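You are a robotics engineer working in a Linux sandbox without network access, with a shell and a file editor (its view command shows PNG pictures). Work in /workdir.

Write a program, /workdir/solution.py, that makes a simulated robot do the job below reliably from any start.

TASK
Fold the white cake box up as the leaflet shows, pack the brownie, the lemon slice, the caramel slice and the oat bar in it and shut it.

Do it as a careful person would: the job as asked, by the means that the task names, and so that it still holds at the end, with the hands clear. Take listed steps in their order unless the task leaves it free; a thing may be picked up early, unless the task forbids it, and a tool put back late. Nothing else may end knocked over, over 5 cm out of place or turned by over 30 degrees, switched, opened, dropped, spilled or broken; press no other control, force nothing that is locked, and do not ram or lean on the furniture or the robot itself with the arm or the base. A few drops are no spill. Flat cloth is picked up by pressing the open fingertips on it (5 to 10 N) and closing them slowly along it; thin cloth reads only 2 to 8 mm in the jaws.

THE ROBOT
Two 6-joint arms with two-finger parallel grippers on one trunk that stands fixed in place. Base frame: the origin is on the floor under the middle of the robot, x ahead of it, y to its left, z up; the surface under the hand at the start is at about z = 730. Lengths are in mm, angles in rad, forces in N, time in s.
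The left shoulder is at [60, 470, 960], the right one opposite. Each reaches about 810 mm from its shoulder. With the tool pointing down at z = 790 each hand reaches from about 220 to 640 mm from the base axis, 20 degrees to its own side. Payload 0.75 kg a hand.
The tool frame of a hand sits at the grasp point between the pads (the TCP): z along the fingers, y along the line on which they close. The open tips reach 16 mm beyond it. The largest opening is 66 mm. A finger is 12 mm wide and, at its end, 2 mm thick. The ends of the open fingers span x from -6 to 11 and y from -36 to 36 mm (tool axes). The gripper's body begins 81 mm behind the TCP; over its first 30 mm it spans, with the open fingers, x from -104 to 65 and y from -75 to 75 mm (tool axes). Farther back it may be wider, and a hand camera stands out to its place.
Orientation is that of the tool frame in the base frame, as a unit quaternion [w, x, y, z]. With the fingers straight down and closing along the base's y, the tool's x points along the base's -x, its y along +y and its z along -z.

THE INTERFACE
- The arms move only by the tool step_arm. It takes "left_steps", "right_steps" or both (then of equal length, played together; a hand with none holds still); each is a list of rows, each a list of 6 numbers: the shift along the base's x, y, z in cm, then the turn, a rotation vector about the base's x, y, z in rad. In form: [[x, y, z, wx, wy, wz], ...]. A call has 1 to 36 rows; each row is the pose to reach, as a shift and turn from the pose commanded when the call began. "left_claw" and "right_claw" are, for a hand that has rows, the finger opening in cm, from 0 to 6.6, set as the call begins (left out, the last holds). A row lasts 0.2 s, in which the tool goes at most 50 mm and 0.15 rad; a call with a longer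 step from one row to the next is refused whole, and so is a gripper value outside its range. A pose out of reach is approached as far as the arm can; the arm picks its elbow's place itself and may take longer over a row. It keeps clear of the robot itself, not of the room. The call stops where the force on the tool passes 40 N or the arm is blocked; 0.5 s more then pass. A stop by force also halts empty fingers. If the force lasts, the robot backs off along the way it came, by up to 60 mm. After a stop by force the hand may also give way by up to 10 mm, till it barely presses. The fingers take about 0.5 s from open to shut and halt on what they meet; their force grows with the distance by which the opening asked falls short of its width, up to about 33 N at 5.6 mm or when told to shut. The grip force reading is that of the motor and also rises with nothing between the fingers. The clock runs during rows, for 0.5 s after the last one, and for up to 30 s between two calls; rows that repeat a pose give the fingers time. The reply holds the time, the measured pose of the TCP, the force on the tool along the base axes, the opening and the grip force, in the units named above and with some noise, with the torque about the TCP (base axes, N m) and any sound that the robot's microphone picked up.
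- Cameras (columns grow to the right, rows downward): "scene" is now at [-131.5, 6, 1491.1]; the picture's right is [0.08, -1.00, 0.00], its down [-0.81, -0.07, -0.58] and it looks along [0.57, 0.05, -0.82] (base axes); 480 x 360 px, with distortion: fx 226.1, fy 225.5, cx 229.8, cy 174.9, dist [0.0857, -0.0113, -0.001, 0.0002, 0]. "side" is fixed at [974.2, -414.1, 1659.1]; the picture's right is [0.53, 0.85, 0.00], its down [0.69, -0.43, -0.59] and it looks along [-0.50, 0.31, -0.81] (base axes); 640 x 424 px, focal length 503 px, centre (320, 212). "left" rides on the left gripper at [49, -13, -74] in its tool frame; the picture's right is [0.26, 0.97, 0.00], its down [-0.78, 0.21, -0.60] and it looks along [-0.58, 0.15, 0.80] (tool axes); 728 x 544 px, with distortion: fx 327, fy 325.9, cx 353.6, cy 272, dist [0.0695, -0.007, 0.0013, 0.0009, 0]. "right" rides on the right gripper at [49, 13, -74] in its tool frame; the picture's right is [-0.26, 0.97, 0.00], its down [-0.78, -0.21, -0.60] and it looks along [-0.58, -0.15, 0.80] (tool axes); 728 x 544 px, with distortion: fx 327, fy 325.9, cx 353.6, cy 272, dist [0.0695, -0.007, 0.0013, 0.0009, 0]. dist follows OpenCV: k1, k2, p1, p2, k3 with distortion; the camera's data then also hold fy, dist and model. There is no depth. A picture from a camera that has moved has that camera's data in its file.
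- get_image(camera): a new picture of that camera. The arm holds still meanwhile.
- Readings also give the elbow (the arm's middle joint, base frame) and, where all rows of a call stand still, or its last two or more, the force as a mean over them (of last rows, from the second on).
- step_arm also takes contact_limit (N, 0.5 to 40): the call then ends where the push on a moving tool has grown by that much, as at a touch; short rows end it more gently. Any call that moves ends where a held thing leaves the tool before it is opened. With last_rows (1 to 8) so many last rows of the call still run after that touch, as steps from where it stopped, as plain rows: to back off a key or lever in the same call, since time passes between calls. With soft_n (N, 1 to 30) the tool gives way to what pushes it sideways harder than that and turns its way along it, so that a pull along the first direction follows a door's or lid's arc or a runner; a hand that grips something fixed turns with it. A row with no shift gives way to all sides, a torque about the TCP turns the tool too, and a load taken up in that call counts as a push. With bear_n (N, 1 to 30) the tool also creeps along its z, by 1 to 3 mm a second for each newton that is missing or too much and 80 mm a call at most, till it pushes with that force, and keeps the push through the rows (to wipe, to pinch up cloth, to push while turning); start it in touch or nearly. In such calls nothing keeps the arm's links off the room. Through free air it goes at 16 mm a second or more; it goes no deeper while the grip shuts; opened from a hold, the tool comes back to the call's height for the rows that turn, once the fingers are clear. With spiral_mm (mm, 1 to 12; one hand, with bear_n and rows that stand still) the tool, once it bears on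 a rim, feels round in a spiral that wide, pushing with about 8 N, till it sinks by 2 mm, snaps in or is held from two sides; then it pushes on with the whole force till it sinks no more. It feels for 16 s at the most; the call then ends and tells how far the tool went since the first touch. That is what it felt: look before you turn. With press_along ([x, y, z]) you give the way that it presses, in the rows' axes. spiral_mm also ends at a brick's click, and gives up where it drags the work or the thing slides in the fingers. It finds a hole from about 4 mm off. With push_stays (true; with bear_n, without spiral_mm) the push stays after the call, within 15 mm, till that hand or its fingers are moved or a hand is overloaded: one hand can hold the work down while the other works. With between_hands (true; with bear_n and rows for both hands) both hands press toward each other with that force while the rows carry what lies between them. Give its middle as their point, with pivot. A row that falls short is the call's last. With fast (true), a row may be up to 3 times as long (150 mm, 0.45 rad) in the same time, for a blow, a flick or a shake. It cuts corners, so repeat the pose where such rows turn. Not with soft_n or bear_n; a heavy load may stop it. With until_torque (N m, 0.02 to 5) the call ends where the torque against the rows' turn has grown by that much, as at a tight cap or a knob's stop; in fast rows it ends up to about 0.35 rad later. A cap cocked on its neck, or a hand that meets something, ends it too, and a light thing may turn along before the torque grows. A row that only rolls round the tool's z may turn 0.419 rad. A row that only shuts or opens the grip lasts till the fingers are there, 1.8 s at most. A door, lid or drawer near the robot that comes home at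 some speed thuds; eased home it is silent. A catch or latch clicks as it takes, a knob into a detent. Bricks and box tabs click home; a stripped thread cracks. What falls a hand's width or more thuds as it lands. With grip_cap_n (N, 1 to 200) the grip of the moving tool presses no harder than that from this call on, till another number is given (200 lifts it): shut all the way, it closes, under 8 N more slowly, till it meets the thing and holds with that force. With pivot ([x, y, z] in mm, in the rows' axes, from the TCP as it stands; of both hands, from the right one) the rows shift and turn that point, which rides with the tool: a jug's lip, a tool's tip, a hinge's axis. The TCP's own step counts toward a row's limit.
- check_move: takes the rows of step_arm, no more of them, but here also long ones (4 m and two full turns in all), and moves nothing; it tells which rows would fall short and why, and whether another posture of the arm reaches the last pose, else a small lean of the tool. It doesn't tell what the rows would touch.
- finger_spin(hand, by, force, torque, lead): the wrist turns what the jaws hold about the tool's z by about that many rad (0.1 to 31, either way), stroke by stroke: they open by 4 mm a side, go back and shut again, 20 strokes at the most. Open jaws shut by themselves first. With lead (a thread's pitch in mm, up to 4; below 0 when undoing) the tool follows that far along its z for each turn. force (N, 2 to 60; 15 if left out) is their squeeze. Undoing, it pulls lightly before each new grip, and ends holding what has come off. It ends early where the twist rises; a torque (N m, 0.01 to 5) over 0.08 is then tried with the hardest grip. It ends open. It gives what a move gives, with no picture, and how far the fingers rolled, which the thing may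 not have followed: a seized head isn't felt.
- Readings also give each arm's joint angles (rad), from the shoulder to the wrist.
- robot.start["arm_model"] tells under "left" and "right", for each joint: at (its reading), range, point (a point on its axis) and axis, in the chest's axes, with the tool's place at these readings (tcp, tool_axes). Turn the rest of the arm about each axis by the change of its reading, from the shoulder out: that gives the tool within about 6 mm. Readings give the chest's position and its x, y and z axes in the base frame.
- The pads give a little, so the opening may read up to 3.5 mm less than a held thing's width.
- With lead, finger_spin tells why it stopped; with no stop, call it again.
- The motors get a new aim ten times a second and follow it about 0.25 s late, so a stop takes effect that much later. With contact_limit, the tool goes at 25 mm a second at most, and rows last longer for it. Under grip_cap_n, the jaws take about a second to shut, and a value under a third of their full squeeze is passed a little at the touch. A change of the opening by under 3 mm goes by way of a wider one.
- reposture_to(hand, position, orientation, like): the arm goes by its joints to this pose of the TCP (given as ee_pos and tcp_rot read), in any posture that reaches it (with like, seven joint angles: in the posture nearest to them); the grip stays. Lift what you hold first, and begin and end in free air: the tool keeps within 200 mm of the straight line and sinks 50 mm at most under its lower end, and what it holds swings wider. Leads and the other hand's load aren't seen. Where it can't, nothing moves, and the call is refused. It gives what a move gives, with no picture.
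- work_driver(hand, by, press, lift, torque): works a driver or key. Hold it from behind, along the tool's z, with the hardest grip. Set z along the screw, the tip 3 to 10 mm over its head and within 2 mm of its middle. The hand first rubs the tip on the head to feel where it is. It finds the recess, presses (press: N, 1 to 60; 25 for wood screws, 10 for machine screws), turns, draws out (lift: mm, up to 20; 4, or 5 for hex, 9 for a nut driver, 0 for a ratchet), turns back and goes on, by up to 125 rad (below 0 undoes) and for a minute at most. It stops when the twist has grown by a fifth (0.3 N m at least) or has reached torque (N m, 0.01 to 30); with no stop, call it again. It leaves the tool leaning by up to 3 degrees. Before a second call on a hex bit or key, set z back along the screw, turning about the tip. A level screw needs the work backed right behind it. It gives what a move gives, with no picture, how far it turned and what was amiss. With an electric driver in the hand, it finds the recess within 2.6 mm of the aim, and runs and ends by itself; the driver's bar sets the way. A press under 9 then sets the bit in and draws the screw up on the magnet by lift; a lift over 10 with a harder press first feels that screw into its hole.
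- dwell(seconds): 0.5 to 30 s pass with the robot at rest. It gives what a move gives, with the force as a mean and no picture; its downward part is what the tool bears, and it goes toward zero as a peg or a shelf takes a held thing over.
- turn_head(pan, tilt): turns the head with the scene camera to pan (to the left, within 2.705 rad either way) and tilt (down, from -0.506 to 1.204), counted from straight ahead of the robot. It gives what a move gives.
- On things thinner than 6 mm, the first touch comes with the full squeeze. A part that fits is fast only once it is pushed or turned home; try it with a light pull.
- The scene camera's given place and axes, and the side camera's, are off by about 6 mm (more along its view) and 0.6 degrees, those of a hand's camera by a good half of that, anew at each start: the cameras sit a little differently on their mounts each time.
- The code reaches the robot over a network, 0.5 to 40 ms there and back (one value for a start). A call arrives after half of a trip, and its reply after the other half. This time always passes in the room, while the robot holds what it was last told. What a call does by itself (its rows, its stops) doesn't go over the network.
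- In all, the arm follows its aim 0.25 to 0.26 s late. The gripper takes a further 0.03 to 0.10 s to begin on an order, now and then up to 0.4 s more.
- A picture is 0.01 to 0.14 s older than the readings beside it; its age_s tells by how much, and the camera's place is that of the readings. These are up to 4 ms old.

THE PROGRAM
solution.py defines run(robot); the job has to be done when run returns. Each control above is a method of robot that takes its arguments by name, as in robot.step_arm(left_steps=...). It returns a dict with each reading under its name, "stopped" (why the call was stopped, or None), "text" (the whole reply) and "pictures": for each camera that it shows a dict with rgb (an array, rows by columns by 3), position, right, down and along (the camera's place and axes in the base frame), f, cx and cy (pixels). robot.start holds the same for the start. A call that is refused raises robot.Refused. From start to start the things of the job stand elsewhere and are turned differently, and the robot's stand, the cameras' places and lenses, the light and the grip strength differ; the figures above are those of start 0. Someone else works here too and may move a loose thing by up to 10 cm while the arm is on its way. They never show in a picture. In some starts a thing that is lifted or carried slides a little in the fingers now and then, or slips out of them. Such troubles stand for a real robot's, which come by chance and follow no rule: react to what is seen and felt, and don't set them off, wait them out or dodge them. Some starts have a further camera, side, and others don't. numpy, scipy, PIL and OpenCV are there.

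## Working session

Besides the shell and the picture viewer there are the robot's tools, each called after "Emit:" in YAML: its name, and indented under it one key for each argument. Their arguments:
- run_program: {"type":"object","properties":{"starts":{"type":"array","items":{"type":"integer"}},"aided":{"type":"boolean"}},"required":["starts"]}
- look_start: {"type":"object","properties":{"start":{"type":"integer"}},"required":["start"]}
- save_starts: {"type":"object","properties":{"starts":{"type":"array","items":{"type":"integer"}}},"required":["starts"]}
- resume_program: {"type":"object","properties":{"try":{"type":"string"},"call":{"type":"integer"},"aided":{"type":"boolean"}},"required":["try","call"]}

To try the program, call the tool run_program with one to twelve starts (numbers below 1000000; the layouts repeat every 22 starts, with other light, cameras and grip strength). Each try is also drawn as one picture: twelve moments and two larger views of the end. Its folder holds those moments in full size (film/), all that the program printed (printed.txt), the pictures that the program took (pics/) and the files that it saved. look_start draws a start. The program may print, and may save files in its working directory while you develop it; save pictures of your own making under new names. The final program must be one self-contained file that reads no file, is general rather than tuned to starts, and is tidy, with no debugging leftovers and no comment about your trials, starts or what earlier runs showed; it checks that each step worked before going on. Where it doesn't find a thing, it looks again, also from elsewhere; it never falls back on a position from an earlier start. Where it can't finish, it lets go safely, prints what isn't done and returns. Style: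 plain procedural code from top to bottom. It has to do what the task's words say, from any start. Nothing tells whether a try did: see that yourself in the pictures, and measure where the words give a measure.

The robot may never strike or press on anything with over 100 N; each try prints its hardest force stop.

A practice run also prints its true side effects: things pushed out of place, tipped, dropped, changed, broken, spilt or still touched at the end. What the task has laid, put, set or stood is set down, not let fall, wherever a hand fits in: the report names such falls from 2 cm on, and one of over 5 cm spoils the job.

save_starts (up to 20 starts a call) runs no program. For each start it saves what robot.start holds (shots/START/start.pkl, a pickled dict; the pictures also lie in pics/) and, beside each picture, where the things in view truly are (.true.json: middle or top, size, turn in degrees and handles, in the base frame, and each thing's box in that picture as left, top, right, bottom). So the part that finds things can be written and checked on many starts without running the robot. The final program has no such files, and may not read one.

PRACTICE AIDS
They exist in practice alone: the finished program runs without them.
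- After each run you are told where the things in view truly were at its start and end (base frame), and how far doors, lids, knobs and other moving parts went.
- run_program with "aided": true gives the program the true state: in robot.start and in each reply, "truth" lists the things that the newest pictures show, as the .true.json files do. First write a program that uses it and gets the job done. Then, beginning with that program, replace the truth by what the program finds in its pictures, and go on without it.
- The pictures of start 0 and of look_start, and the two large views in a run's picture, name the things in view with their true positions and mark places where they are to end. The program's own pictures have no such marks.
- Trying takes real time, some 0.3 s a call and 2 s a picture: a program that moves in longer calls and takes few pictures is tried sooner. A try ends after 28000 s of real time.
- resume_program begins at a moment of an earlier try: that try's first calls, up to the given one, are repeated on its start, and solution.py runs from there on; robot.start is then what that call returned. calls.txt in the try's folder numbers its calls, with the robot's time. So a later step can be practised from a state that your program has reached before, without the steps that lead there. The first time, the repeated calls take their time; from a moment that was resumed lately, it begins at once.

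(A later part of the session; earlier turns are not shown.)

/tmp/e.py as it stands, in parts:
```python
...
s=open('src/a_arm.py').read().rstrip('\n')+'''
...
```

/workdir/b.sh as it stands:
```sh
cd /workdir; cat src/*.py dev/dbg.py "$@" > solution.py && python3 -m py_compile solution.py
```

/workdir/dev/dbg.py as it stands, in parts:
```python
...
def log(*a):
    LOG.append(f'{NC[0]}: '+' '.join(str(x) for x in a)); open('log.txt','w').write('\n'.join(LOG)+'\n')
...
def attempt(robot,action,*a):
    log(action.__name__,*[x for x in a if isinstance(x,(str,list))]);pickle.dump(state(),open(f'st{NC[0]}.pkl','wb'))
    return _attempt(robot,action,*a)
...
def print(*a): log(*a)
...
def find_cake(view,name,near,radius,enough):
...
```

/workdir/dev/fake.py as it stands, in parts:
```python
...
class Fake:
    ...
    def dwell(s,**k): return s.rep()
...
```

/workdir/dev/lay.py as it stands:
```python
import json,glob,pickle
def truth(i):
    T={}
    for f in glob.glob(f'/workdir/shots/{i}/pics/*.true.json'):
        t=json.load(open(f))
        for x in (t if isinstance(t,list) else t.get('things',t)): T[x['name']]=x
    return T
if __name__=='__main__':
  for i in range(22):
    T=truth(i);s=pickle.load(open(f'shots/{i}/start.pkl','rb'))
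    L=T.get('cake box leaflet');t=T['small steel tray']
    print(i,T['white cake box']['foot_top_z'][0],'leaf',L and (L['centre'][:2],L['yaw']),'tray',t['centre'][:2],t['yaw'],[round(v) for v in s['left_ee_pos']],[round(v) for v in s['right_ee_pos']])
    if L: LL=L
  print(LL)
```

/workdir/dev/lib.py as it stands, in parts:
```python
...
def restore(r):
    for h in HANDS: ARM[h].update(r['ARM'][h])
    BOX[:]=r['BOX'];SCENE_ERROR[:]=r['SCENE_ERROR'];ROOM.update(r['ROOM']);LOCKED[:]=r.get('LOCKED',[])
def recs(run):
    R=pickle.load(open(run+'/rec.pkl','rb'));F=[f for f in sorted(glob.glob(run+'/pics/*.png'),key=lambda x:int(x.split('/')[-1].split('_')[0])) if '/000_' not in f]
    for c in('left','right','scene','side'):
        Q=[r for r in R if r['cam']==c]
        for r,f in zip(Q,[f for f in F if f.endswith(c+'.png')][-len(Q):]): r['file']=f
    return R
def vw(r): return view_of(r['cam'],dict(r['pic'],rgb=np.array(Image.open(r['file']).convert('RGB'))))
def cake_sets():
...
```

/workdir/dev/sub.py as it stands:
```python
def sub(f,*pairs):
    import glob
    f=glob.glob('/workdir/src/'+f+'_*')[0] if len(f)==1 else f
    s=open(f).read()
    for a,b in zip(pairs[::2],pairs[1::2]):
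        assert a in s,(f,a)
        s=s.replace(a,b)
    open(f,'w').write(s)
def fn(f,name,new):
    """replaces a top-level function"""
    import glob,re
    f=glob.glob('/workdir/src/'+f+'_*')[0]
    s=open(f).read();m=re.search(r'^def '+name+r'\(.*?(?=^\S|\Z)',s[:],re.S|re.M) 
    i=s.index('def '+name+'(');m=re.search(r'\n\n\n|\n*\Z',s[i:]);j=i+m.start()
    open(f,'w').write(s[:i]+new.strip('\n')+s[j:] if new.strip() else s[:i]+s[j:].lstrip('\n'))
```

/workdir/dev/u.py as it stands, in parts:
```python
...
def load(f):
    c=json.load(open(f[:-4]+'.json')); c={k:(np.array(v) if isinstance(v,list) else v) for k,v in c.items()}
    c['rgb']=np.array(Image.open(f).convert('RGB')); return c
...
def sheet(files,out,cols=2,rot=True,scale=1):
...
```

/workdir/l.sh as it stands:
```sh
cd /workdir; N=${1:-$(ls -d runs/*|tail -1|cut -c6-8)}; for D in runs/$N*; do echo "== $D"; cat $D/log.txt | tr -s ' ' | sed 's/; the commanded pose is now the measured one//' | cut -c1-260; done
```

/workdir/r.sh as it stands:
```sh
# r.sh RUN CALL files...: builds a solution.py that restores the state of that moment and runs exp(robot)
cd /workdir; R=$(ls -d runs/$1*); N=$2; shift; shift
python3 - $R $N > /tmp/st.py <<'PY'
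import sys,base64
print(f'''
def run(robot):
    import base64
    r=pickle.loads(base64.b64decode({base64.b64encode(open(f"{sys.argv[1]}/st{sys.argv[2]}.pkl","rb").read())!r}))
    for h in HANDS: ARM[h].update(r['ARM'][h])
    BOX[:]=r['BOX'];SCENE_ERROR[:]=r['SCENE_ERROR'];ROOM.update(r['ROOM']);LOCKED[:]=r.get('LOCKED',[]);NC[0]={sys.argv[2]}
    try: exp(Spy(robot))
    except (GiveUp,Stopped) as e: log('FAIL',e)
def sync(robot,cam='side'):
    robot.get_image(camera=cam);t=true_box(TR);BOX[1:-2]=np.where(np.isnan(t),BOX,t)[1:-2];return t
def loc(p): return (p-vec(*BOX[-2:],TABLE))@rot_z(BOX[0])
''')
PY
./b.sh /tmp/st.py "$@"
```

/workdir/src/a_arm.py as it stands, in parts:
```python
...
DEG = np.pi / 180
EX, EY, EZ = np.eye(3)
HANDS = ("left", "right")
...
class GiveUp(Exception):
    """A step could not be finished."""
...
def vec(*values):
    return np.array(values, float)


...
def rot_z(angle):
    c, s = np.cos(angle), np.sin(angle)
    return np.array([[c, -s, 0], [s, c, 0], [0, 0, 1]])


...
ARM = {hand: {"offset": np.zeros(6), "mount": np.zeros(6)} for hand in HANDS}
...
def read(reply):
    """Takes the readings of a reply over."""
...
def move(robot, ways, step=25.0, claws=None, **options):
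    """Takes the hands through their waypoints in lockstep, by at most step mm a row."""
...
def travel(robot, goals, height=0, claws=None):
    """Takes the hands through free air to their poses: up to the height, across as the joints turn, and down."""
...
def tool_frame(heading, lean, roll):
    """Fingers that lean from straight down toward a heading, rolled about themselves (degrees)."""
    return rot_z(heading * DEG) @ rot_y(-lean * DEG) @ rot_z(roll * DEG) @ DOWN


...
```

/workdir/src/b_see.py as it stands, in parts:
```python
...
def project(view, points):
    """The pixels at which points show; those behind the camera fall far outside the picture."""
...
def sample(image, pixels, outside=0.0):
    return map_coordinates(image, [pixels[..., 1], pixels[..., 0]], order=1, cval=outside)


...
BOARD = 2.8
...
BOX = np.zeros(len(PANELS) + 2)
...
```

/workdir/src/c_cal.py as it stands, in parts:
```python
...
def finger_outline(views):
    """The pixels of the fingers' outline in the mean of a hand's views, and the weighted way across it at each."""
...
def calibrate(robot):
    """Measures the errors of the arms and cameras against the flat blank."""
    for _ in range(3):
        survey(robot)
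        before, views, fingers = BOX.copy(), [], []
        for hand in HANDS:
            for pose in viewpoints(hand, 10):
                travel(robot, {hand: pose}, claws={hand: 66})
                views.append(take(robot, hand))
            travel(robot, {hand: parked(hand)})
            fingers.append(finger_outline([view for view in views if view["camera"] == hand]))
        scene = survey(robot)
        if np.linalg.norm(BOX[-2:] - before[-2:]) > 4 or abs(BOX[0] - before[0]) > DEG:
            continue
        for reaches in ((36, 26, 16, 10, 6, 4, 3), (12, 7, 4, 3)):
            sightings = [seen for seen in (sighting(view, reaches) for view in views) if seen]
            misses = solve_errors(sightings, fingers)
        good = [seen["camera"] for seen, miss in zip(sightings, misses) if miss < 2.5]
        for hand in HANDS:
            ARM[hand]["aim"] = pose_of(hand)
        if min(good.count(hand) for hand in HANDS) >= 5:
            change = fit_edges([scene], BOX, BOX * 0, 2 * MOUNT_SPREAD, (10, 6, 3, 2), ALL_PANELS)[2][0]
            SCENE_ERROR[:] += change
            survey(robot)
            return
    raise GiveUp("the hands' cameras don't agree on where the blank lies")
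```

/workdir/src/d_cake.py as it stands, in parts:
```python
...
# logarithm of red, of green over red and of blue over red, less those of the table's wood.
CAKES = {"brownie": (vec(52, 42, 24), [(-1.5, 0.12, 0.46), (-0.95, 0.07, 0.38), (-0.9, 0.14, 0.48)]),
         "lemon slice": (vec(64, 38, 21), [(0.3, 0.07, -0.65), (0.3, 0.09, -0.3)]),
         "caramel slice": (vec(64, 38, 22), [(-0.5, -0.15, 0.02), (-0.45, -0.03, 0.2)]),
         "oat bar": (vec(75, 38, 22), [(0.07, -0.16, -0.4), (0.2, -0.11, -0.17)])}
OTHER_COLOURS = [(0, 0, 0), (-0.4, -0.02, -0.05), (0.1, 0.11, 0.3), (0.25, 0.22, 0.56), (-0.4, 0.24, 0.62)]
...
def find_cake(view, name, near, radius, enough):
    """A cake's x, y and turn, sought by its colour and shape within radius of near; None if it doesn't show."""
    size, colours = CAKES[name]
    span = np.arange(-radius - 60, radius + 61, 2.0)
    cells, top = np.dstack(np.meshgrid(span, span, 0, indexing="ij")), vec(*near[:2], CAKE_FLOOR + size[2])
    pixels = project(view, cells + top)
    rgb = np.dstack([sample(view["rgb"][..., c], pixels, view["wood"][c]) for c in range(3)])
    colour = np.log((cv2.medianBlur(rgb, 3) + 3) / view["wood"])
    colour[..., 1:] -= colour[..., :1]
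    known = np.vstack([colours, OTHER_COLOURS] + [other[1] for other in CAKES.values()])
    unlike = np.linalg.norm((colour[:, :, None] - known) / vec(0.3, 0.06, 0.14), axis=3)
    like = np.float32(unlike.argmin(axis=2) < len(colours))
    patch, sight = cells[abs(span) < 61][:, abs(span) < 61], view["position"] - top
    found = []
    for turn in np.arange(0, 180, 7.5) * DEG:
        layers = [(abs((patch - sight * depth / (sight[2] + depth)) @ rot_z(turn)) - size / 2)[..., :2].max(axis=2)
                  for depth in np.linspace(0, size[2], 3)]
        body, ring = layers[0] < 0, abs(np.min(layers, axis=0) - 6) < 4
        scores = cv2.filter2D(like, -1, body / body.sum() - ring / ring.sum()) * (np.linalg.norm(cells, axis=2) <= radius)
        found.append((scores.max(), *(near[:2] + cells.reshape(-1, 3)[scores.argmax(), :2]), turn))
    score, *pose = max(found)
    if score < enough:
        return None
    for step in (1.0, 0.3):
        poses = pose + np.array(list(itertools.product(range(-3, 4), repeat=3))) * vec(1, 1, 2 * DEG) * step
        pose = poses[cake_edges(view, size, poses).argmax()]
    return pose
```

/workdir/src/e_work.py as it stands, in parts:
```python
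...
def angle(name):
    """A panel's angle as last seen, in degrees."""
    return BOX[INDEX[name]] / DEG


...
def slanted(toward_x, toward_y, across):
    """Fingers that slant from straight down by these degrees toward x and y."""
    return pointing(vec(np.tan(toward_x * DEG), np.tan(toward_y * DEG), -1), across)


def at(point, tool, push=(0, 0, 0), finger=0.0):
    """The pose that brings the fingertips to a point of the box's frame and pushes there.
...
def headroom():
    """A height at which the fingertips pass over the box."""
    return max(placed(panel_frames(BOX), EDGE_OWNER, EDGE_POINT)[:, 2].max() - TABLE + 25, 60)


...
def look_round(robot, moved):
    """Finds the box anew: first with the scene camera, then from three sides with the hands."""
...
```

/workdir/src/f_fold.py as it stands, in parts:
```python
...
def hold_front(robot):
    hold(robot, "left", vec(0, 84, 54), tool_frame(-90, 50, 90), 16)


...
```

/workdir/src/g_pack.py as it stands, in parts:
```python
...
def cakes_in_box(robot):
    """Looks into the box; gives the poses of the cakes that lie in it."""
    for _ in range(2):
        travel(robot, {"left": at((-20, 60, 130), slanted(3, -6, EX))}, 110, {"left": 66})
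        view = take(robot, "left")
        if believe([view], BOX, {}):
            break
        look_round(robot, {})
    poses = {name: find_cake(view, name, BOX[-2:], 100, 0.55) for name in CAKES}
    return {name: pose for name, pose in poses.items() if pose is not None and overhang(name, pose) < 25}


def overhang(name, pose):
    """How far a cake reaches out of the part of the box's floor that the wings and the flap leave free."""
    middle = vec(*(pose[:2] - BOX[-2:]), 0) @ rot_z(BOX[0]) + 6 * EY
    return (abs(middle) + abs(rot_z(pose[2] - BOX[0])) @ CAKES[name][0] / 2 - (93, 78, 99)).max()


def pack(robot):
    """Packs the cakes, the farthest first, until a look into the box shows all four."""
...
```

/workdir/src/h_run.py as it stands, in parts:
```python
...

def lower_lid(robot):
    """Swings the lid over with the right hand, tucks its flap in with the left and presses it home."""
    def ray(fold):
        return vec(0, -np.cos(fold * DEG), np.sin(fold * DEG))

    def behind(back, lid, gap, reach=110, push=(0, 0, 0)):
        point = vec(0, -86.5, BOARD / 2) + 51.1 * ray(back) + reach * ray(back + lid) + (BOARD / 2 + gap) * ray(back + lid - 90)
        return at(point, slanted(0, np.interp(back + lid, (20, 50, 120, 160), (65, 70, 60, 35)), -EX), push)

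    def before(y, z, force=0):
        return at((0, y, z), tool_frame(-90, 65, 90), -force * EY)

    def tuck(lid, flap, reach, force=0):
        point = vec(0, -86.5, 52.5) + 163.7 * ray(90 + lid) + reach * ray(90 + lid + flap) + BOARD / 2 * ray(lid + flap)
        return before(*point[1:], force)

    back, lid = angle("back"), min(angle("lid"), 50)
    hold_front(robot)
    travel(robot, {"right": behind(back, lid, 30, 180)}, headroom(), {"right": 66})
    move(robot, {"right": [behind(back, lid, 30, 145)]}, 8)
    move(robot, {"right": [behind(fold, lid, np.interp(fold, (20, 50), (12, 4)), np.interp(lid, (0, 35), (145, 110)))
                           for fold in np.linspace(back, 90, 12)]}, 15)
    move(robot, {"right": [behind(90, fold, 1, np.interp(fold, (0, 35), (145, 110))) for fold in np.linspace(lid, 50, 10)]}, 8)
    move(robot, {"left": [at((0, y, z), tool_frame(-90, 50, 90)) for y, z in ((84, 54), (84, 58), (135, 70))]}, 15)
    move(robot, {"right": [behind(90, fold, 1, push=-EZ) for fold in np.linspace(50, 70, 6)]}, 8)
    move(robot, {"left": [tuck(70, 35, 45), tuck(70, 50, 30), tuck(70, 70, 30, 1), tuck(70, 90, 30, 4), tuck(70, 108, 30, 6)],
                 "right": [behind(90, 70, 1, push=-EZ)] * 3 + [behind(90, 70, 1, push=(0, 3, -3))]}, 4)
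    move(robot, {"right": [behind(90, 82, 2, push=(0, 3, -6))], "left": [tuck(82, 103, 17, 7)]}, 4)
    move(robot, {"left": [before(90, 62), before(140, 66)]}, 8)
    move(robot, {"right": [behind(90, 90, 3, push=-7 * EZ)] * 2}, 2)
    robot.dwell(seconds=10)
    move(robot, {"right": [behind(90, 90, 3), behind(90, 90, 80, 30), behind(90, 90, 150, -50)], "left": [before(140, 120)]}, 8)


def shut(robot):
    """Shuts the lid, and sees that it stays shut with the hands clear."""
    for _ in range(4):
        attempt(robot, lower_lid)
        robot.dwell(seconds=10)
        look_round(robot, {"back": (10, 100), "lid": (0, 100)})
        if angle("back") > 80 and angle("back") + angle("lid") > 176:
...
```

```bash
cd /workdir; ./l.sh | sed 's/ F\[.*//' | cut -c1-200 | head -120
```

```text
== runs/092_start123
340: l [379. 400.9 239.4] w66.0 g0.0
342: l [359.4 22.3 128.2] w66.0 g0.0
343: see T=80 I=99 B=26 L=-2 Fl=62 Efn=85 Ebn=86 Sf=88 Eff=85 Ebf=88 x=381 y=-36 | err Efn-4
343: cake err brownie [ 7.8 -333.9 2.4] 100
344: l [261.4 -21.1 128.7] w66.0 g0.1
346: l [380. 401.3 239.1] w66.0 g0.0
348: l [257.8 267.4 180.8] w66.0 g0.3
349: move_cake brownie
349: grasp 267.2 (0, 0) 42.0 12 [ 4. 39. 0.]
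350: l [272.6 272.3 86.6] w66.0 g0.1
351: MISSED brownie [276.0, 260.0, 746.0] 0 14
352: l [359.7 23.9 128.5] w66.0 g0.0
353: see T=80 I=99 B=26 L=-2 Fl=61 Efn=85 Ebn=87 Eff=85 Ebf=88 x=381 y=-36 | err Efn-4
353: cake err brownie [ 10.4 -324.9 -63.1] 100
354: l [261.4 -19.2 130.6] w66.0 g0.0
356: l [380.3 400.8 239.1] w66.0 g0.0
358: l [259.3 267.6 180.8] w66.0 g0.0
359: move_cake brownie
359: grasp 267.4 (0, 0) 42.0 12 [ 4. 39. 0.]
360: l [271.6 268.3 86.6] w66.0 g0.0
361: MISSED brownie [276.0, 260.0, 746.0] 0 14
362: l [360.5 23.7 128.3] w66.0 g0.1
363: see T=80 I=99 B=26 L=-2 Fl=61 Efn=85 Ebn=86 Sf=88 Eff=85 Ebf=88 x=381 y=-36 | err Efn-4
363: cake err brownie [ 9. -323.1 -10.6] 100
364: l [262. -20.7 129.4] w66.0 g0.0
366: l [379.1 399.5 240.4] w66.0 g0.0
368: l [257.3 267.5 179.2] w66.0 g0.1
369: move_cake brownie
369: grasp 267.4 (0, 0) 42.0 12 [ 4. 39. 0.]
370: l [272.9 267.1 87.2] w66.0 g0.1
371: MISSED brownie [276.0, 260.0, 746.0] 0 14
372: l [362.1 23.5 129. ] w66.0 g0.0
373: see T=80 I=99 B=26 L=-2 Fl=61 Efn=85 Ebn=87 Eff=85 Ebf=88 x=381 y=-36 | err Efn-4
373: cake err brownie [ 8.4 -330.1 -13.5] 100
374: l [260.9 -18.9 127.5] w66.0 g0.1
376: l [379.1 401.6 238.4] w66.0 g0.1
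378: l [257.5 268.3 179.4] w66.0 g0.1
379: move_cake brownie
379: grasp 267.2 (0, 0) 42.0 12 [ 4. 39. 0.]
380: l [273. 267.1 86.9] w66.0 g0.0
381: MISSED brownie [276.0, 260.0, 746.0] 0 14
382: l [361.7 24.8 129.5] w66.0 g0.0
383: see T=80 I=99 B=26 L=-2 Fl=60 Efn=85 Ebn=87 Sf=88 Eff=85 Ebf=88 x=381 y=-36 | err Efn-4
383: cake err brownie [ 9.2 -332.5 3.8] 100
384: l [261.7 -18.8 128.1] w66.0 g0.0
386: l [380.1 400.1 238.9] w66.0 g0.0
388: l [258.6 266.7 179.7] w66.0 g0.0
389: move_cake brownie
389: grasp 267.2 (0, 0) 42.0 12 [ 4. 39. 0.]
390: l [272.9 268.4 86.3] w66.0 g0.0
391: MISSED brownie [276.0, 260.0, 746.0] 0 14
392: l [359.8 23.8 130.6] w66.0 g0.1
393: see T=80 I=99 B=26 L=-2 Fl=60 Efn=85 Ebn=86 Sf=88 Eff=85 Ebf=88 x=381 y=-36 | err Efn-4
393: cake err brownie [ 8.9 -326.2 -3.6] 100
394: l [261.7 -18.3 130.3] w66.0 g0.0
396: l [378.6 400. 239.7] w66.0 g0.0
398: l [258.4 266.2 179.6] w66.0 g0.0
399: move_cake brownie
399: grasp 266.8 (0, 0) 42.0 12 [ 4. 39. 0.]
400: l [271.7 267.8 86.7] w66.0 g0.1
401: MISSED brownie [276.0, 260.0, 746.0] 0 14
402: l [362. 23.7 128.6] w66.0 g0.0
403: see T=80 I=99 B=26 Fl=60 Efn=85 Ebn=86 Sf=88 Eff=85 Ebf=88 x=381 y=-36 | err Efn-4
403: cake err brownie [ 9.6 -327.4 -10.6] 100
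404: l [260.8 -20.2 129.4] w66.0 g0.1
406: l [379.5 401.2 239.4] w66.0 g0.1
408: l [257.7 268.7 179.6] w66.0 g0.0
409: move_cake brownie
409: grasp 267.2 (0, 0) 42.0 12 [ 4. 39. 0.]
410: l [271.1 268.6 85.2] w66.0 g0.1
411: MISSED brownie [276.0, 260.0, 746.0] 0 14
412: l [361.4 23.6 128.8] w66.0 g0.1
413: see T=80 I=99 B=26 L=-2 Fl=61 Efn=85 Ebn=86 Sf=88 Eff=85 Ebf=88 x=381 y=-36 | err Efn-4
413: cake err brownie [ 10.5 -326.4 -3. ] 100
414: l [265.5 -18. 130.4] w66.0 g0.0
416: l [380.3 401.7 241.8] w66.0 g0.0
418: l [259.6 268.3 178.9] w66.0 g0.1
419: move_cake brownie
419: grasp 266.8 (0, 0) 42.0 12 [ 4. 39. 0.]
420: l [272.4 267.4 85.7] w66.0 g0.0
421: MISSED brownie [276.0, 260.0, 746.0] 0 14
422: l [361.7 23.7 127.6] w66.0 g0.2
423: see T=80 I=99 B=26 L=-2 Fl=61 Efn=85 Ebn=86 Sf=88 Eff=85 Ebf=88 x=381 y=-36 | err Efn-4
423: cake err brownie [ 9.7 -332.1 4.2] 100
424: l [262.7 -20.5 127.5] w66.0 g0.1
426: l [379.4 399.2 239.6] w66.0 g0.1
428: l [259.8 266.4 180.2] w66.0 g0.0
429: move_cake brownie
429: grasp 267.4 (0, 0) 42.0 12 [ 4. 39. 0.]
430: l [272.6 267.8 85.8] w66.0 g0.0
431: MISSED brownie [276.0, 260.0, 746.0] 0 14
432: l [359.9 24.2 128.7] w66.0 g0.1
433: see T=80 I=99 B=26 L=-2 Fl=61 Efn=85 Ebn=87 Sf=88 Eff=85 Ebf=88 x=381 y=-36 | err Efn-4
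433: cake err brownie [ 8.2 -332.1 3. ] 100
434: l [259.9 -19.1 130. ] w66.0 g0.0
436: l [380.6 401.1 239.5] w66.0 g0.0
438: l [259.4 267.8 179.9] w66.0 g0.1
439: move_cake brownie
439: grasp 267.2 (0, 0) 42.0 12 [ 4. 39. 0.]
440: l [273.1 268.2 87.1] w66.0 g0.1
441: MISSED brownie [276.0, 260.0, 746.0] 0 14
442: l [361.5 23.6 129.4] w66.0 g0.0
443: see T=80 I=99 B=26 L=-2 Fl=60 Efn=85 Ebn=86 Sf=88 Eff=85 Ebf=88 x=381 y=-36 | err Efn-4
443: cake err brownie [ 9.9 -327.7 -4.8] 100
444: l [260.8 -21.4 128. ] w66.0 g0.0
446: l [380.4 400.9 239.5] w66.0 g0.1
448: l [257.7 269.8 179. ] w66.0 g0.0
449: move_cake brownie
449: grasp 267.4 (0, 0) 42.0 12 [ 4. 39. 0.]
450: l [272.1 268.6 86. ] w66.0 g0.1
451: MISSED brownie [276.0, 260.0, 746.0] 0 14
452: l [361.6 24.4 128.7] w66.0 g0.1
453: see T=80 I=99 B=26 L=-2 Fl=61 Efn=85 Ebn=87 Eff=85 Ebf=88 x=381 y=-36 | err Efn-4
453: cake err brownie [ 9.9 -322.4 -10.6] 100
454: l [262.4 -20.3 128.8] w66.0 g0.1
456: l [380.3 398.2 239.4] w66.0 g0.0
458: l [258.5 268. 179.4] w66.0 g0.0
459: move_cake brownie
459: grasp 268.0 (0, 0) 42.0 12 [ 4. 39. 0.]
```

```bash
cd /workdir && python3 - <<'E'
import sys;sys.path.insert(0,'dev')
from lib import *
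R=recs('runs/092_start123')
ims=[]
for r in R:
  if r['n'] in(343,351):
    restore(r);v=vw(r);print(v['wood'])
    colour=np.log((v['rgb']+3)/v['wood']);colour[...,1:]-=colour[...,:1]
    known=np.vstack([c[1] for c in CAKES.values()]+[OTHER_COLOURS]);cls=sum([[i]*len(c[1]) for i,c in enumerate(CAKES.values())],[])+[4]*5
    k=np.array(cls)[np.linalg.norm((colour[:,:,None]-known)/vec(.3,.06,.14),axis=3).argmin(2)]
    ims+=[r['file'],np.uint8([(255,0,255),(255,255,0),(255,0,0),(0,255,0),(60,60,60)])[k][::-1,::-1].copy()]
sheet(ims,'/tmp/s.png',2,scale=.6)
E
```

```text
[111.3  84.2  55.7]
[106.3  81.   54.7]
```

View /tmp/s.png

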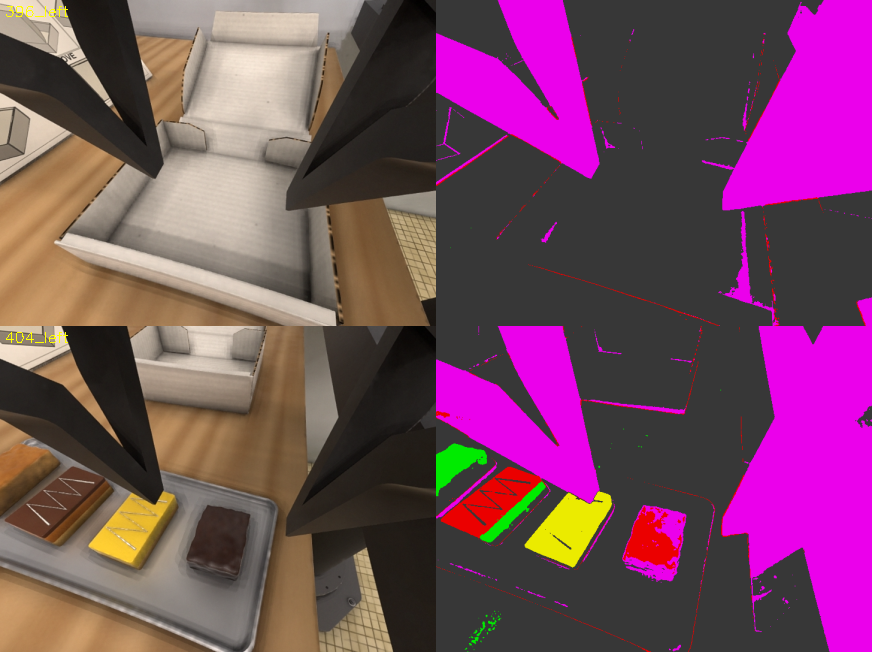

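```bash
cd /workdir && cat > dev/col.py <<'E'
import sys;sys.path.insert(0,'dev')
from lib import *
def views():
    yield from cake_sets()
    for run,lim in(('089',420),('091',999),('092',362)):
        R=recs(glob.glob(f'runs/{run}*')[0])
        for r in R:
            if r['n']<lim and any(n in r['truth'] for n in CAKES): restore(r);yield f"{run}_{r['n']}",vw(r),r['truth']
if __name__=='__main__':
  D={n:[] for n in CAKES}
  for tag,v,T in views():
    for n in CAKES:
        if n not in T: continue
        s=CAKES[n][0];g=np.dstack(np.meshgrid(np.linspace(-.33,.33,9)*s[0],np.linspace(-.3,.3,7)*s[1],s[2]/2)).reshape(-1,3)@rot_z(-T[n]['yaw']*DEG)+T[n]['centre']
        px=project(v,g);H,W=v['rgb'].shape[:2]
        if px.min()<0 or px[:,0].max()>W-1 or px[:,1].max()>H-1: continue
        c=np.log((np.median([sample(v['rgb'][...,k],px) for k in range(3)],1)+3)/v['wood']);c[1:]-=c[0]
        d=v['position']-T[n]['centre'];el=np.arcsin(d[2]/np.linalg.norm(d))/DEG
        if v['camera']!='scene' and (el<35 or np.linalg.norm(d)>400 or (px[:,1].max()>190 and (px[:,0].min()<260 or px[:,0].max()>450))): continue
        D[n].append((tag,el,c))
  np.set_printoptions(precision=2)
  for n in CAKES:
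    for grp in('s','c','r','0'):
        A=np.array([c for t,e,c in D[n] if t[0]==grp])
        if len(A): print(n,grp,len(A),A.min(0),np.median(A,0),A.max(0))
  for t,e,c in D['brownie']:
    if t[0]!='s' and t[:3]!='089': print(t,int(e),c,end=' | ')
E
python3 dev/col.py
```

```text
brownie s 22 [-1.11 -0.01  0.26] [-0.9   0.06  0.38] [-0.7   0.15  0.51]
brownie r 3 [-0.99 -0.    0.29] [-0.99  0.02  0.3 ] [-0.97  0.04  0.32]
brownie 0 24 [-1.06 -0.04  0.22] [-0.9   0.08  0.36] [-0.59  0.14  0.46]
lemon slice s 22 [ 0.27  0.03 -0.66] [ 0.36  0.06 -0.57] [ 0.5   0.08 -0.43]
lemon slice r 4 [ 0.31  0.06 -0.78] [ 0.31  0.07 -0.57] [ 0.34  0.08 -0.55]
lemon slice 0 16 [ 0.11  0.02 -0.76] [ 0.35  0.07 -0.71] [ 0.37  0.08 -0.54]
caramel slice s 22 [-0.6  -0.18 -0.09] [-0.52 -0.12  0.04] [-0.35 -0.06  0.15]
caramel slice r 4 [-0.59 -0.21 -0.11] [-0.59 -0.16 -0.07] [-0.55 -0.12  0.  ]
caramel slice 0 7 [-0.87 -0.18 -0.1 ] [-0.55 -0.11  0.06] [-0.54 -0.1   0.1 ]
oat bar s 22 [-0.01 -0.18 -0.43] [ 0.06 -0.15 -0.36] [ 0.16 -0.12 -0.27]
oat bar r 4 [ 0.01 -0.18 -0.6 ] [ 0.05 -0.14 -0.37] [ 0.1  -0.14 -0.35]
oat bar 0 8 [-0.21 -0.18 -0.51] [ 0.01 -0.14 -0.36] [ 0.08 -0.1  -0.26]
r4 39 [-0.97 -0.    0.29] | r44 39 [-0.99  0.04  0.32] | r46 39 [-0.99  0.02  0.3 ] | 091_341 70 [-1.02  0.01  0.3 ] | 091_354 45 [-1.06  0.1   0.46] | 092_341 57 [-0.91  0.09  0.43] | 092_347 57 [-0.91  0.08  0.43] | 092_349 74 [-0.99  0.02  0.32] | 092_351 68 [-0.85 -0.04  0.22] | 092_357 57 [-0.92  0.1   0.44] | 092_359 74 [-0.97  0.02  0.3 ] | 092_361 69 [-0.86 -0.03  0.23] | 
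```

```bash
cd /workdir && python3 - <<'E'
import sys;sys.path.insert(0,'dev')
from sub import *
sub('d','[(-1.5, 0.12, 0.46), (-0.95, 0.07, 0.38), (-0.9, 0.14, 0.48)]','[(-1.5, 0.12, 0.46), (-0.92, -0.02, 0.26), (-0.88, 0.11, 0.43)]',
'[(-0.5, -0.15, 0.02), (-0.45, -0.03, 0.2)]','[(-0.6, -0.18, -0.06), (-0.48, -0.09, 0.1)]',
'''    known = np.vstack([colours, OTHER_COLOURS] + [other[1] for other in CAKES.values()])
    unlike = np.linalg.norm((colour[:, :, None] - known) / vec(0.3, 0.06, 0.14), axis=3)
    like = np.float32(unlike.argmin(axis=2) < len(colours))
''','''    own, rival, other = (np.linalg.norm((colour[:, :, None] - known) / vec(0.3, 0.06, 0.14), axis=3).min(axis=2)
                         for known in (colours, sum((CAKES[key][1] for key in CAKES if key != name), []), OTHER_COLOURS))
    like = np.float32(np.clip(1 + (rival - own) / 1.5, 0, 1) * (own < other))
    if view["camera"] in HANDS:
        like[sample(ARM[view["camera"]]["fingers"], pixels) > 0] = 0.2
''')
sub('c','''            fingers.append(finger_outline([view for view in views if view["camera"] == hand]))
''','''            own = [view for view in views if view["camera"] == hand]
            fingers.append(finger_outline(own))
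            ARM[hand]["fingers"] = np.uint8(np.mean([view["hidden"] for view in own], axis=0) > 0.6)
''')
sub('g','''    poses = {name: find_cake(view, name, BOX[-2:], 100, 0.55) for name in CAKES}
    return {name: pose for name, pose in poses.items() if pose is not None and overhang(name, pose) < 25}
''','''    inside = {}
    for name in CAKES:
        pose = find_cake(view, name, BOX[-2:], 100, 0.55)
        if pose is not None and overhang(name, pose) < 25 and all(np.linalg.norm((pose - other)[:2]) > 20
                                                                  for other in inside.values()):
            inside[name] = pose
    return inside
''','at((-20, 60, 130), slanted(3, -6, EX))','at((-20, 35, 130), slanted(3, -7, EX))')
sub('r.sh','''import sys,base64
''','''import sys,base64,pickle,zlib
S=pickle.load(open(f"{sys.argv[1]}/st{sys.argv[2]}.pkl","rb"))
for h in S['ARM']: S['ARM'][h].setdefault('fingers',pickle.load(open('dev/fingers.pkl','rb')))
''','''pickle.loads(base64.b64decode({base64.b64encode(open(f"{sys.argv[1]}/st{sys.argv[2]}.pkl","rb").read())!r}))''','''pickle.loads(__import__('zlib').decompress(base64.b64decode({base64.b64encode(zlib.compress(pickle.dumps(S)))!r})))''')
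from lib import *
for run in sorted(glob.glob('runs/08*_start123')):
    try: R=[r for r in recs(run) if r['cam']=='left' and r['n']<30]
    except Exception: continue
    if R: break
print(run,len(R));V=[]
for r in R: restore(r);V.append(vw(r))
m=np.mean([v['hidden'] for v in V],0);pickle.dump(np.uint8(m>.6),open('dev/fingers.pkl','wb'))
sheet([np.uint8(np.dstack([m*255]*3)),np.uint8(np.dstack([(m>.6)*255]*3))],'/tmp/s.png',2,scale=.4)
E
cat > dev/x6.py <<'E'
def exp(robot):
    _a=attempt;N=[0]
    def a(*x):
        N[0]+=1
        if N[0]>7: raise GiveUp('many')
        return _a(*x)
    globals()['attempt']=a
    TRACE.append('left')
    pack(robot)
    TRACE.clear();WATCH[0]='B L Fl Wn Wf x y'
    attempt(robot,lower_lid)
    robot.dwell(seconds=10)
    WATCH[0]=''
    look_round(robot, {"back": (10, 100), "lid": (0, 100)})
E
./r.sh 089 339 dev/x6.py
```

```text
runs/087_start123 9
```

View /tmp/s.png

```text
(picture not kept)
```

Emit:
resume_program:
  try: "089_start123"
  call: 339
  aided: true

```text
start 123: the program ran to its end; ended at 1142 s after 111 calls; force stops 0; side effects: none; picture: runs/093_start123/film.png
truly, at the start (base frame, mm): white cake box middle [426.0, -54.0, 731.0], turned -171.0 degrees; brownie middle [276.0, 260.0, 746.0], turned -93.0 degrees; white cake box inside top [426.0, -56.0, 733.0], turned -171.0 degrees; lemon slice middle [348.0, 259.0, 744.0], turned -98.0 degrees; caramel slice middle [420.0, 253.0, 745.0], turned -100.0 degrees; oat bar middle [491.0, 239.0, 745.0], turned -94.0 degrees; small steel tray middle [383.0, 252.0, 735.0], turned -96.0 degrees; chimney biscuit middle [468.0, 478.0, 766.0], turned -90.0 degrees; white cake box right front ear middle [282.0, 36.0, 731.0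], turned to -0.0 degrees (shut 90.0, open 0.0); white cake box right side middle [300.0, -75.0, 731.0], turned to 0.0 degrees (shut 90.0, open 0.0); forked tree biscuit middle [516.0, 478.0, 776.0], turned -90.0 degrees; white cake box inner wall middle [398.0, 113.0, 731.0], turned to -0.0 degrees (shut 90.0, open 0.0); white cake box front wall middle [407.0, 57.0, 731.0], turned to -0.0 degrees (shut 90.0, open 0.0); forked tree biscuit middle [564.0, 478.0, 776.0], turned -90.0 degrees; white cake box wall top middle [402.0, 85.0, 731.0], turned to -0.0 degrees (shut 90.0, open 0.0); white cake box right back ear middle [319.0, -185.0, 731.0], turned to 0.0 degrees (shut 90.0, open 0.0)
truly, at the end (base frame, mm): white cake box middle [388.0, -34.0, 731.0], turned -180.0 degrees; brownie middle [338.0, -85.0, 745.0], turned -89.0 degrees; white cake box inside top [388.0, -36.0, 733.0], turned -180.0 degrees; lemon slice middle [391.0, 3.0, 743.0], turned -89.0 degrees; caramel slice middle [393.0, -73.0, 744.0], turned -89.0 degrees; oat bar middle [336.0, -3.0, 744.0], turned -89.0 degrees; chimney biscuit middle [468.0, 478.0, 766.0], turned -90.0 degrees; forked tree biscuit middle [516.0, 478.0, 776.0], turned -90.0 degrees; forked tree biscuit middle [564.0, 478.0, 776.0], turned -90.0 degrees; fence biscuit middle [468.0, 563.0, 760.0], turned -90.0 degrees; white cake box lid middle [389.0, -127.0, 850.0], turned to 54.6 degrees (shut 90.0, open 0.0); snowman biscuit middle [516.0, 563.0, 775.0], turned -90.0 degrees; small steel tray middle [383.0, 252.0, 735.0], turned -96.0 degrees; white cake box lid flap middle [389.0, -88.0, 942.0], turned to 29.3 degrees (shut 90.0, open 0.0); pointed tree biscuit middle [564.0, 563.0, 781.0], turned -90.0 degrees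; white cake box right lid wing middle [292.0, -108.0, 847.0], turned to 90.9 degrees (shut 90.0, open 0.0)
truly, parts that move: white cake box right front ear turns from 90 (shut) to 0 (open) degrees: -0 at the start, -0 to -0 on the way, -0 at the end; white cake box right side turns from 90 (shut) to 0 (open) degrees: 0 at the start, 0 to 89.1 on the way, 89.1 at the end; white cake box inner wall turns from 90 (shut) to 0 (open) degrees: -0 at the start, -0 to 98.3 on the way, 91.8 at the end; white cake box front wall turns from 90 (shut) to 0 (open) degrees: -0 at the start, -0 to 89.6 on the way, 89.4 at the end; white cake box wall top turns from 90 (shut) to 0 (open) degrees: -0 at the start, -0 to 88.2 on the way, 87.4 at the end; white cake box right back ear turns from 90 (shut) to 0 (open) degrees: 0 at the start, 0 to 86.7 on the way, 86.7 at the end; white cake box lid flap turns from 90 (shut) to 0 (open) degrees: 61.1 at the start, 17.5 to 90.3 on the way, 29.3 at the end; white cake box lid turns from 90 (shut) to 0 (open) degrees: -2.1 at the start, -2.1 to 87.6 on the way, 54.6 at the end
```

```bash
cd /workdir; ./l.sh | sed 's/ F\[.*//;s/see T=80 I=99//' | grep -v 'w6[56]\.' | cut -c1-200 | head -90
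```

```text
== runs/093_start123
343:  B=26 Fl=63 Efn=85 Ebn=83 Sf=88 Eff=85 Ebf=87 Wf=88 x=381 y=-34 | err 
345: move_cake oat bar
345: grasp 265.4 (0, 0) 38.0 12 [-50. 27.5 0. ]
347: grasp 266.0 (0, 0) 38.0 12 [-50. 27.5 0. ]
350: l [491. 240.6 6.3] w56.0 g0.0
351: l [491.9 238.7 8.1] w38.9 g0.0
352: l [493.1 239.1 7.3] w36.3 g4.9
353: l [328.8 -5.5 65.7] w36.3 g5.2
354: l [330.1 -3.5 5.9] w36.3 g4.8
355: l [332. -5.6 5.7] w45.5 g0.1
356: l [330.2 -5.5 88.6] w45.5 g0.1
358:  B=26 L=-2 Fl=64 Efn=85 Ebn=82 Wn=92 Sf=88 Eff=85 Ebf=86 Wf=88 x=380 y=-33 | err Ebn-4
360: move_cake caramel slice
360: grasp 259.90000000000003 (24, 0) 38.0 12 [ 4. -42. 0.]
362: grasp 259.7 (24, 0) 38.0 12 [ 4. -42. 0.]
365: l [420.2 249.7 8.4] w55.8 g0.1
366: l [418.3 249.2 6.8] w41.2 g0.2
367: l [418.3 249.6 8.5] w32.7 g3.4
368: l [380.2 -78.1 66.6] w32.7 g3.3
369: l [385.7 -78.4 7.5] w32.7 g3.2
370: l [385.1 -77.4 7. ] w44.6 g0.0
371: l [382.5 -77.5 87.6] w44.6 g0.1
373:  B=25 Fl=63 Efn=85 Ebn=82 Wn=92 Sf=88 Eff=85 Ebf=86 Wf=88 x=381 y=-33 | err Ebn-4
375: move_cake lemon slice
375: grasp 261.9 (3, 0) 38.0 12 [ 4. 33. 0.]
377: grasp 261.9 (3, 0) 38.0 12 [ 4. 33. 0.]
380: l [348.4 258.3 7.8] w55.8 g0.1
381: l [348.2 258.2 6.9] w38.9 g0.1
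382: l [347.1 258.8 7.4] w32.2 g3.5
383: l [384.5 0.2 65.8] w32.2 g3.6
384: l [384.5 -0.2 6.1] w32.2 g3.6
385: l [385.6 -1.3 6.6] w45.0 g0.0
386: l [384.3 -0.5 88.4] w45.0 g0.0
388:  B=25 Fl=64 Efn=85 Ebn=82 Wn=92 Eff=85 Ebf=86 x=381 y=-33 | err Fl+3 Ebn-3
390: move_cake brownie
390: grasp 265.4 (15, 0) 42.0 12 [-50. -48. 0.]
392: grasp 270.0 (15, 0) 42.0 12 [-50. -48. 0.]
396:  B=24 Fl=64 Efn=85 Ebn=82 Eff=85 Ebf=85 x=381 y=-33 | err Ebn-3
398: move_cake brownie
398: grasp 267.79999999999995 (15, 0) 42.0 12 [-50. -48. 0.]
400: grasp 271.99999999999994 (15, 0) 42.0 12 [-50. -48. 0.]
403: l [361.2 234.5 6.1] w59.9 g0.1
404: l [359.4 234.8 6.9] w42.9 g0.6
405: l [360.8 235.8 7.2] w36.8 g3.1
406: l [328.5 -80.8 67.5] w36.8 g2.5
407: l [330.2 -82.5 8.3] w36.8 g3.0
408: l [329.6 -81.2 6.5] w49.3 g0.1
409: l [329.5 -80.9 89.6] w49.3 g0.2
411:  B=25 Fl=64 Efn=85 Ebn=81 Wn=92 Sf=88 Eff=85 Ebf=86 x=380 y=-33 | err Fl+3 Ebn-4
411: lower_lid
413: B26 Fl61 x382 y-35 l:w0
415: B26 Fl61 x382 y-35 l:w0
417: L-2 Fl61 Wn91 Wf89 x382 y-35 r:w66
419: L-2 Fl61 Wn91 Wf89 x382 y-35 r:w66
421: B85 L7 Fl61 Wn91 Wf89 x382 y-35 r:w66
423: B90 L50 Fl61 Wn91 Wf89 x382 y-35 r:w66
425: B90 L51 Fl61 Wn91 Wf89 x382 y-35 l:w0
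427: B90 L70 Fl61 Wn91 Wf89 x383 y-35 r:w66
429: B86 L78 Fl85 Wn91 Wf89 x383 y-41 l:w0 r:w66
431: B91 L74 Fl90 Wn91 Wf89 x386 y-39 l:w0 r:w66
433: B90 L74 Fl88 Wn91 Wf89 x387 y-36 l:w0
435: B90 L87 Fl26 Wn91 Wf89 x388 y-33 r:w66
438: B53 L55 Fl29 Wn91 Wf89 x388 y-34 l:w0 r:w66
450:  B=77 L=21 Fl=60 Sn=88 Efn=83 Ebn=87 Sf=88 Eff=83 Ebf=87 x=386 y=-38 | err T-7 I+7 B+24 L-34 Fl+31 y-4
```

```bash
cd /workdir && python3 - <<'E'
import sys;sys.path.insert(0,'dev')
from sub import *
fn('h','lower_lid','''
def lower_lid(robot):
    """Swings the lid over with the right hand, tucks its flap in with the left and presses it home.

    From halfway on one right fingertip pins the box at the lid's crease, and the other sets the lid's angle.
    """
    def ray(fold):
        return vec(0, -np.cos(fold * DEG), np.sin(fold * DEG))

    def behind(back, lid, gap=0, down=0, onward=0, beyond=0):
        reach = np.interp(back + lid, (70, 135), (145, 73)) + beyond
        point = vec(0, -86.5, BOARD / 2) + 51.1 * ray(back) + reach * ray(back + lid) + (BOARD / 2 + gap) * ray(back + lid - 90)
        lean = np.interp(back + lid, (90, 150, 190), (65, 30, -10))
        return at(point - 33 * ray(180 - lean), slanted(0, lean, EY), (0, onward, -down))

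    def before(y, z, force=0):
        return at((0, y, z), tool_frame(-90, 65, 90), -force * EY)

    def tuck(lid, flap, reach, force=0):
        point = vec(0, -86.5, 52.5) + 163.7 * ray(90 + lid) + reach * ray(90 + lid + flap) + BOARD / 2 * ray(lid + flap)
        return before(*point[1:], force)

    back, lid = angle("back"), min(angle("lid"), 55)
    hold_front(robot)
    travel(robot, {"right": behind(back, lid, 30, beyond=35)}, headroom() + 30, {"right": 66})
    move(robot, {"right": [behind(back, lid, 30)]}, 8)
    move(robot, {"right": [behind(fold, lid, np.interp(fold, (20, 50), (12, 4))) for fold in np.linspace(back, 90, 12)]}, 15)
    move(robot, {"right": [behind(90, fold) for fold in np.linspace(lid, 60, 12)] + [behind(90, 60, 0, 9, 2)] * 2}, 8)
    move(robot, {"left": [at((0, y, z), tool_frame(-90, 50, 90)) for y, z in ((84, 54), (84, 58), (135, 70))]
                 + [before(130, 135)]}, 15)
    move(robot, {"right": [behind(90, fold, 0, 9, 2) for fold in np.linspace(60, 70, 5)]})
    move(robot, {"left": [tuck(70, flap, 32, force) for flap, force in ((10, 0), (40, 0), (65, 0), (90, 4), (112, 6))],
                 "right": [behind(90, 70, 0, 9, 2)] * 3 + [behind(90, 70, 0, 11, 3), behind(90, 70, 0, 13, 5)]}, 4)
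    move(robot, {"right": [behind(90, fold, 0, 14, 5) for fold in (76, 83)],
                 "left": [tuck(76, 110, 25, 6), tuck(82, 101, 15, 6)]}, 3)
    move(robot, {"left": [before(90, 62), before(140, 66)], "right": [behind(90, 84, 0, 14, 2)]}, 8)
    move(robot, {"right": [behind(90, fold, 0, 15, 2) for fold in range(84, 93)]})
    robot.dwell(seconds=10)
    move(robot, {"right": [behind(90, 90), behind(90, 90, 80, beyond=-60), behind(90, 90, 150, beyond=-120)],
                 "left": [before(140, 120)]}, 8)
''')
sub('h','{"back": (10, 100), "lid": (0, 100)}','{"back": (20, 94), "lid": (0, 96), "flap": (10, 110)}')
E
cat > dev/x6.py <<'E'
def exp(robot):
    TRACE[:]=HANDS;WATCH[0]='B L Fl x y'
    attempt(robot,lower_lid)
    robot.dwell(seconds=10)
    WATCH[0]='';TRACE.clear()
    look_round(robot, {"back": (20, 94), "lid": (0, 96), "flap": (10, 110)})
E
./r.sh 093 411 dev/x6.py
```

```text
(no output)
```

Emit:
resume_program:
  try: "093_start123"
  call: 411
  aided: true

```text
start 123: the program ran to its end; ended at 1140 s after 39 calls; force stops 0; side effects: none; picture: runs/094_start123/film.png
truly, at the start (base frame, mm): white cake box middle [426.0, -54.0, 731.0], turned -171.0 degrees; brownie middle [276.0, 260.0, 746.0], turned -93.0 degrees; white cake box inside top [426.0, -56.0, 733.0], turned -171.0 degrees; lemon slice middle [348.0, 259.0, 744.0], turned -98.0 degrees; caramel slice middle [420.0, 253.0, 745.0], turned -100.0 degrees; oat bar middle [491.0, 239.0, 745.0], turned -94.0 degrees; small steel tray middle [383.0, 252.0, 735.0], turned -96.0 degrees; chimney biscuit middle [468.0, 478.0, 766.0], turned -90.0 degrees; white cake box right front ear middle [282.0, 36.0, 731.0], turned to -0.0 degrees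 (shut 90.0, open 0.0); white cake box right side middle [300.0, -75.0, 731.0], turned to 0.0 degrees (shut 90.0, open 0.0); forked tree biscuit middle [516.0, 478.0, 776.0], turned -90.0 degrees; white cake box inner wall middle [398.0, 113.0, 731.0], turned to -0.0 degrees (shut 90.0, open 0.0); white cake box front wall middle [407.0, 57.0, 731.0], turned to -0.0 degrees (shut 90.0, open 0.0); forked tree biscuit middle [564.0, 478.0, 776.0], turned -90.0 degrees; white cake box wall top middle [402.0, 85.0, 731.0], turned to -0.0 degrees (shut 90.0, open 0.0); white cake box right back ear middle [319.0, -185.0, 731.0], turned to 0.0 degrees (shut 90.0, open 0.0)
truly, at the end (base frame, mm): white cake box middle [382.0, -34.0, 731.0], turned 179.0 degrees; brownie middle [328.0, -82.0, 745.0], turned -91.0 degrees; white cake box inside top [381.0, -36.0, 733.0], turned 179.0 degrees; lemon slice middle [385.0, 0.0, 743.0], turned -90.0 degrees; caramel slice middle [385.0, -74.0, 744.0], turned -90.0 degrees; chimney biscuit middle [468.0, 478.0, 766.0], turned -90.0 degrees; forked tree biscuit middle [516.0, 478.0, 776.0], turned -90.0 degrees; forked tree biscuit middle [564.0, 478.0, 776.0], turned -90.0 degrees; fence biscuit middle [468.0, 563.0, 760.0], turned -90.0 degrees; snowman biscuit middle [516.0, 563.0, 775.0], turned -90.0 degrees; small steel tray middle [383.0, 252.0, 735.0], turned -96.0 degrees; pointed tree biscuit middle [564.0, 563.0, 781.0], turned -90.0 degrees; small biscuit holder middle [540.0, 563.0, 739.0], turned -90.0 degrees; fence biscuit middle [468.0, 648.0, 760.0], turned -90.0 degrees; gingerbread man middle [516.0, 648.0, 774.0], turned -90.0 degrees; ridge biscuit middle [612.0, 563.0, 766.0], turned -90.0 degrees
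truly, parts that move: white cake box right front ear turns from 90 (shut) to 0 (open) degrees: -0 at the start, -0 to -0 on the way, -0 at the end; white cake box right side turns from 90 (shut) to 0 (open) degrees: 0 at the start, 0 to 89.5 on the way, 89.5 at the end; white cake box inner wall turns from 90 (shut) to 0 (open) degrees: -0 at the start, -0 to 99 on the way, 99 at the end; white cake box front wall turns from 90 (shut) to 0 (open) degrees: -0 at the start, -0 to 89.5 on the way, 89.5 at the end; white cake box wall top turns from 90 (shut) to 0 (open) degrees: -0 at the start, -0 to 80.8 on the way, 80.1 at the end; white cake box right back ear turns from 90 (shut) to 0 (open) degrees: 0 at the start, 0 to 90.1 on the way, 89.6 at the end; white cake box lid flap turns from 90 (shut) to 0 (open) degrees: 61.1 at the start, 60.9 to 109.3 on the way, 87.8 at the end; white cake box lid turns from 90 (shut) to 0 (open) degrees: -2.1 at the start, -2.1 to 92.4 on the way, 92.4 at the end
```

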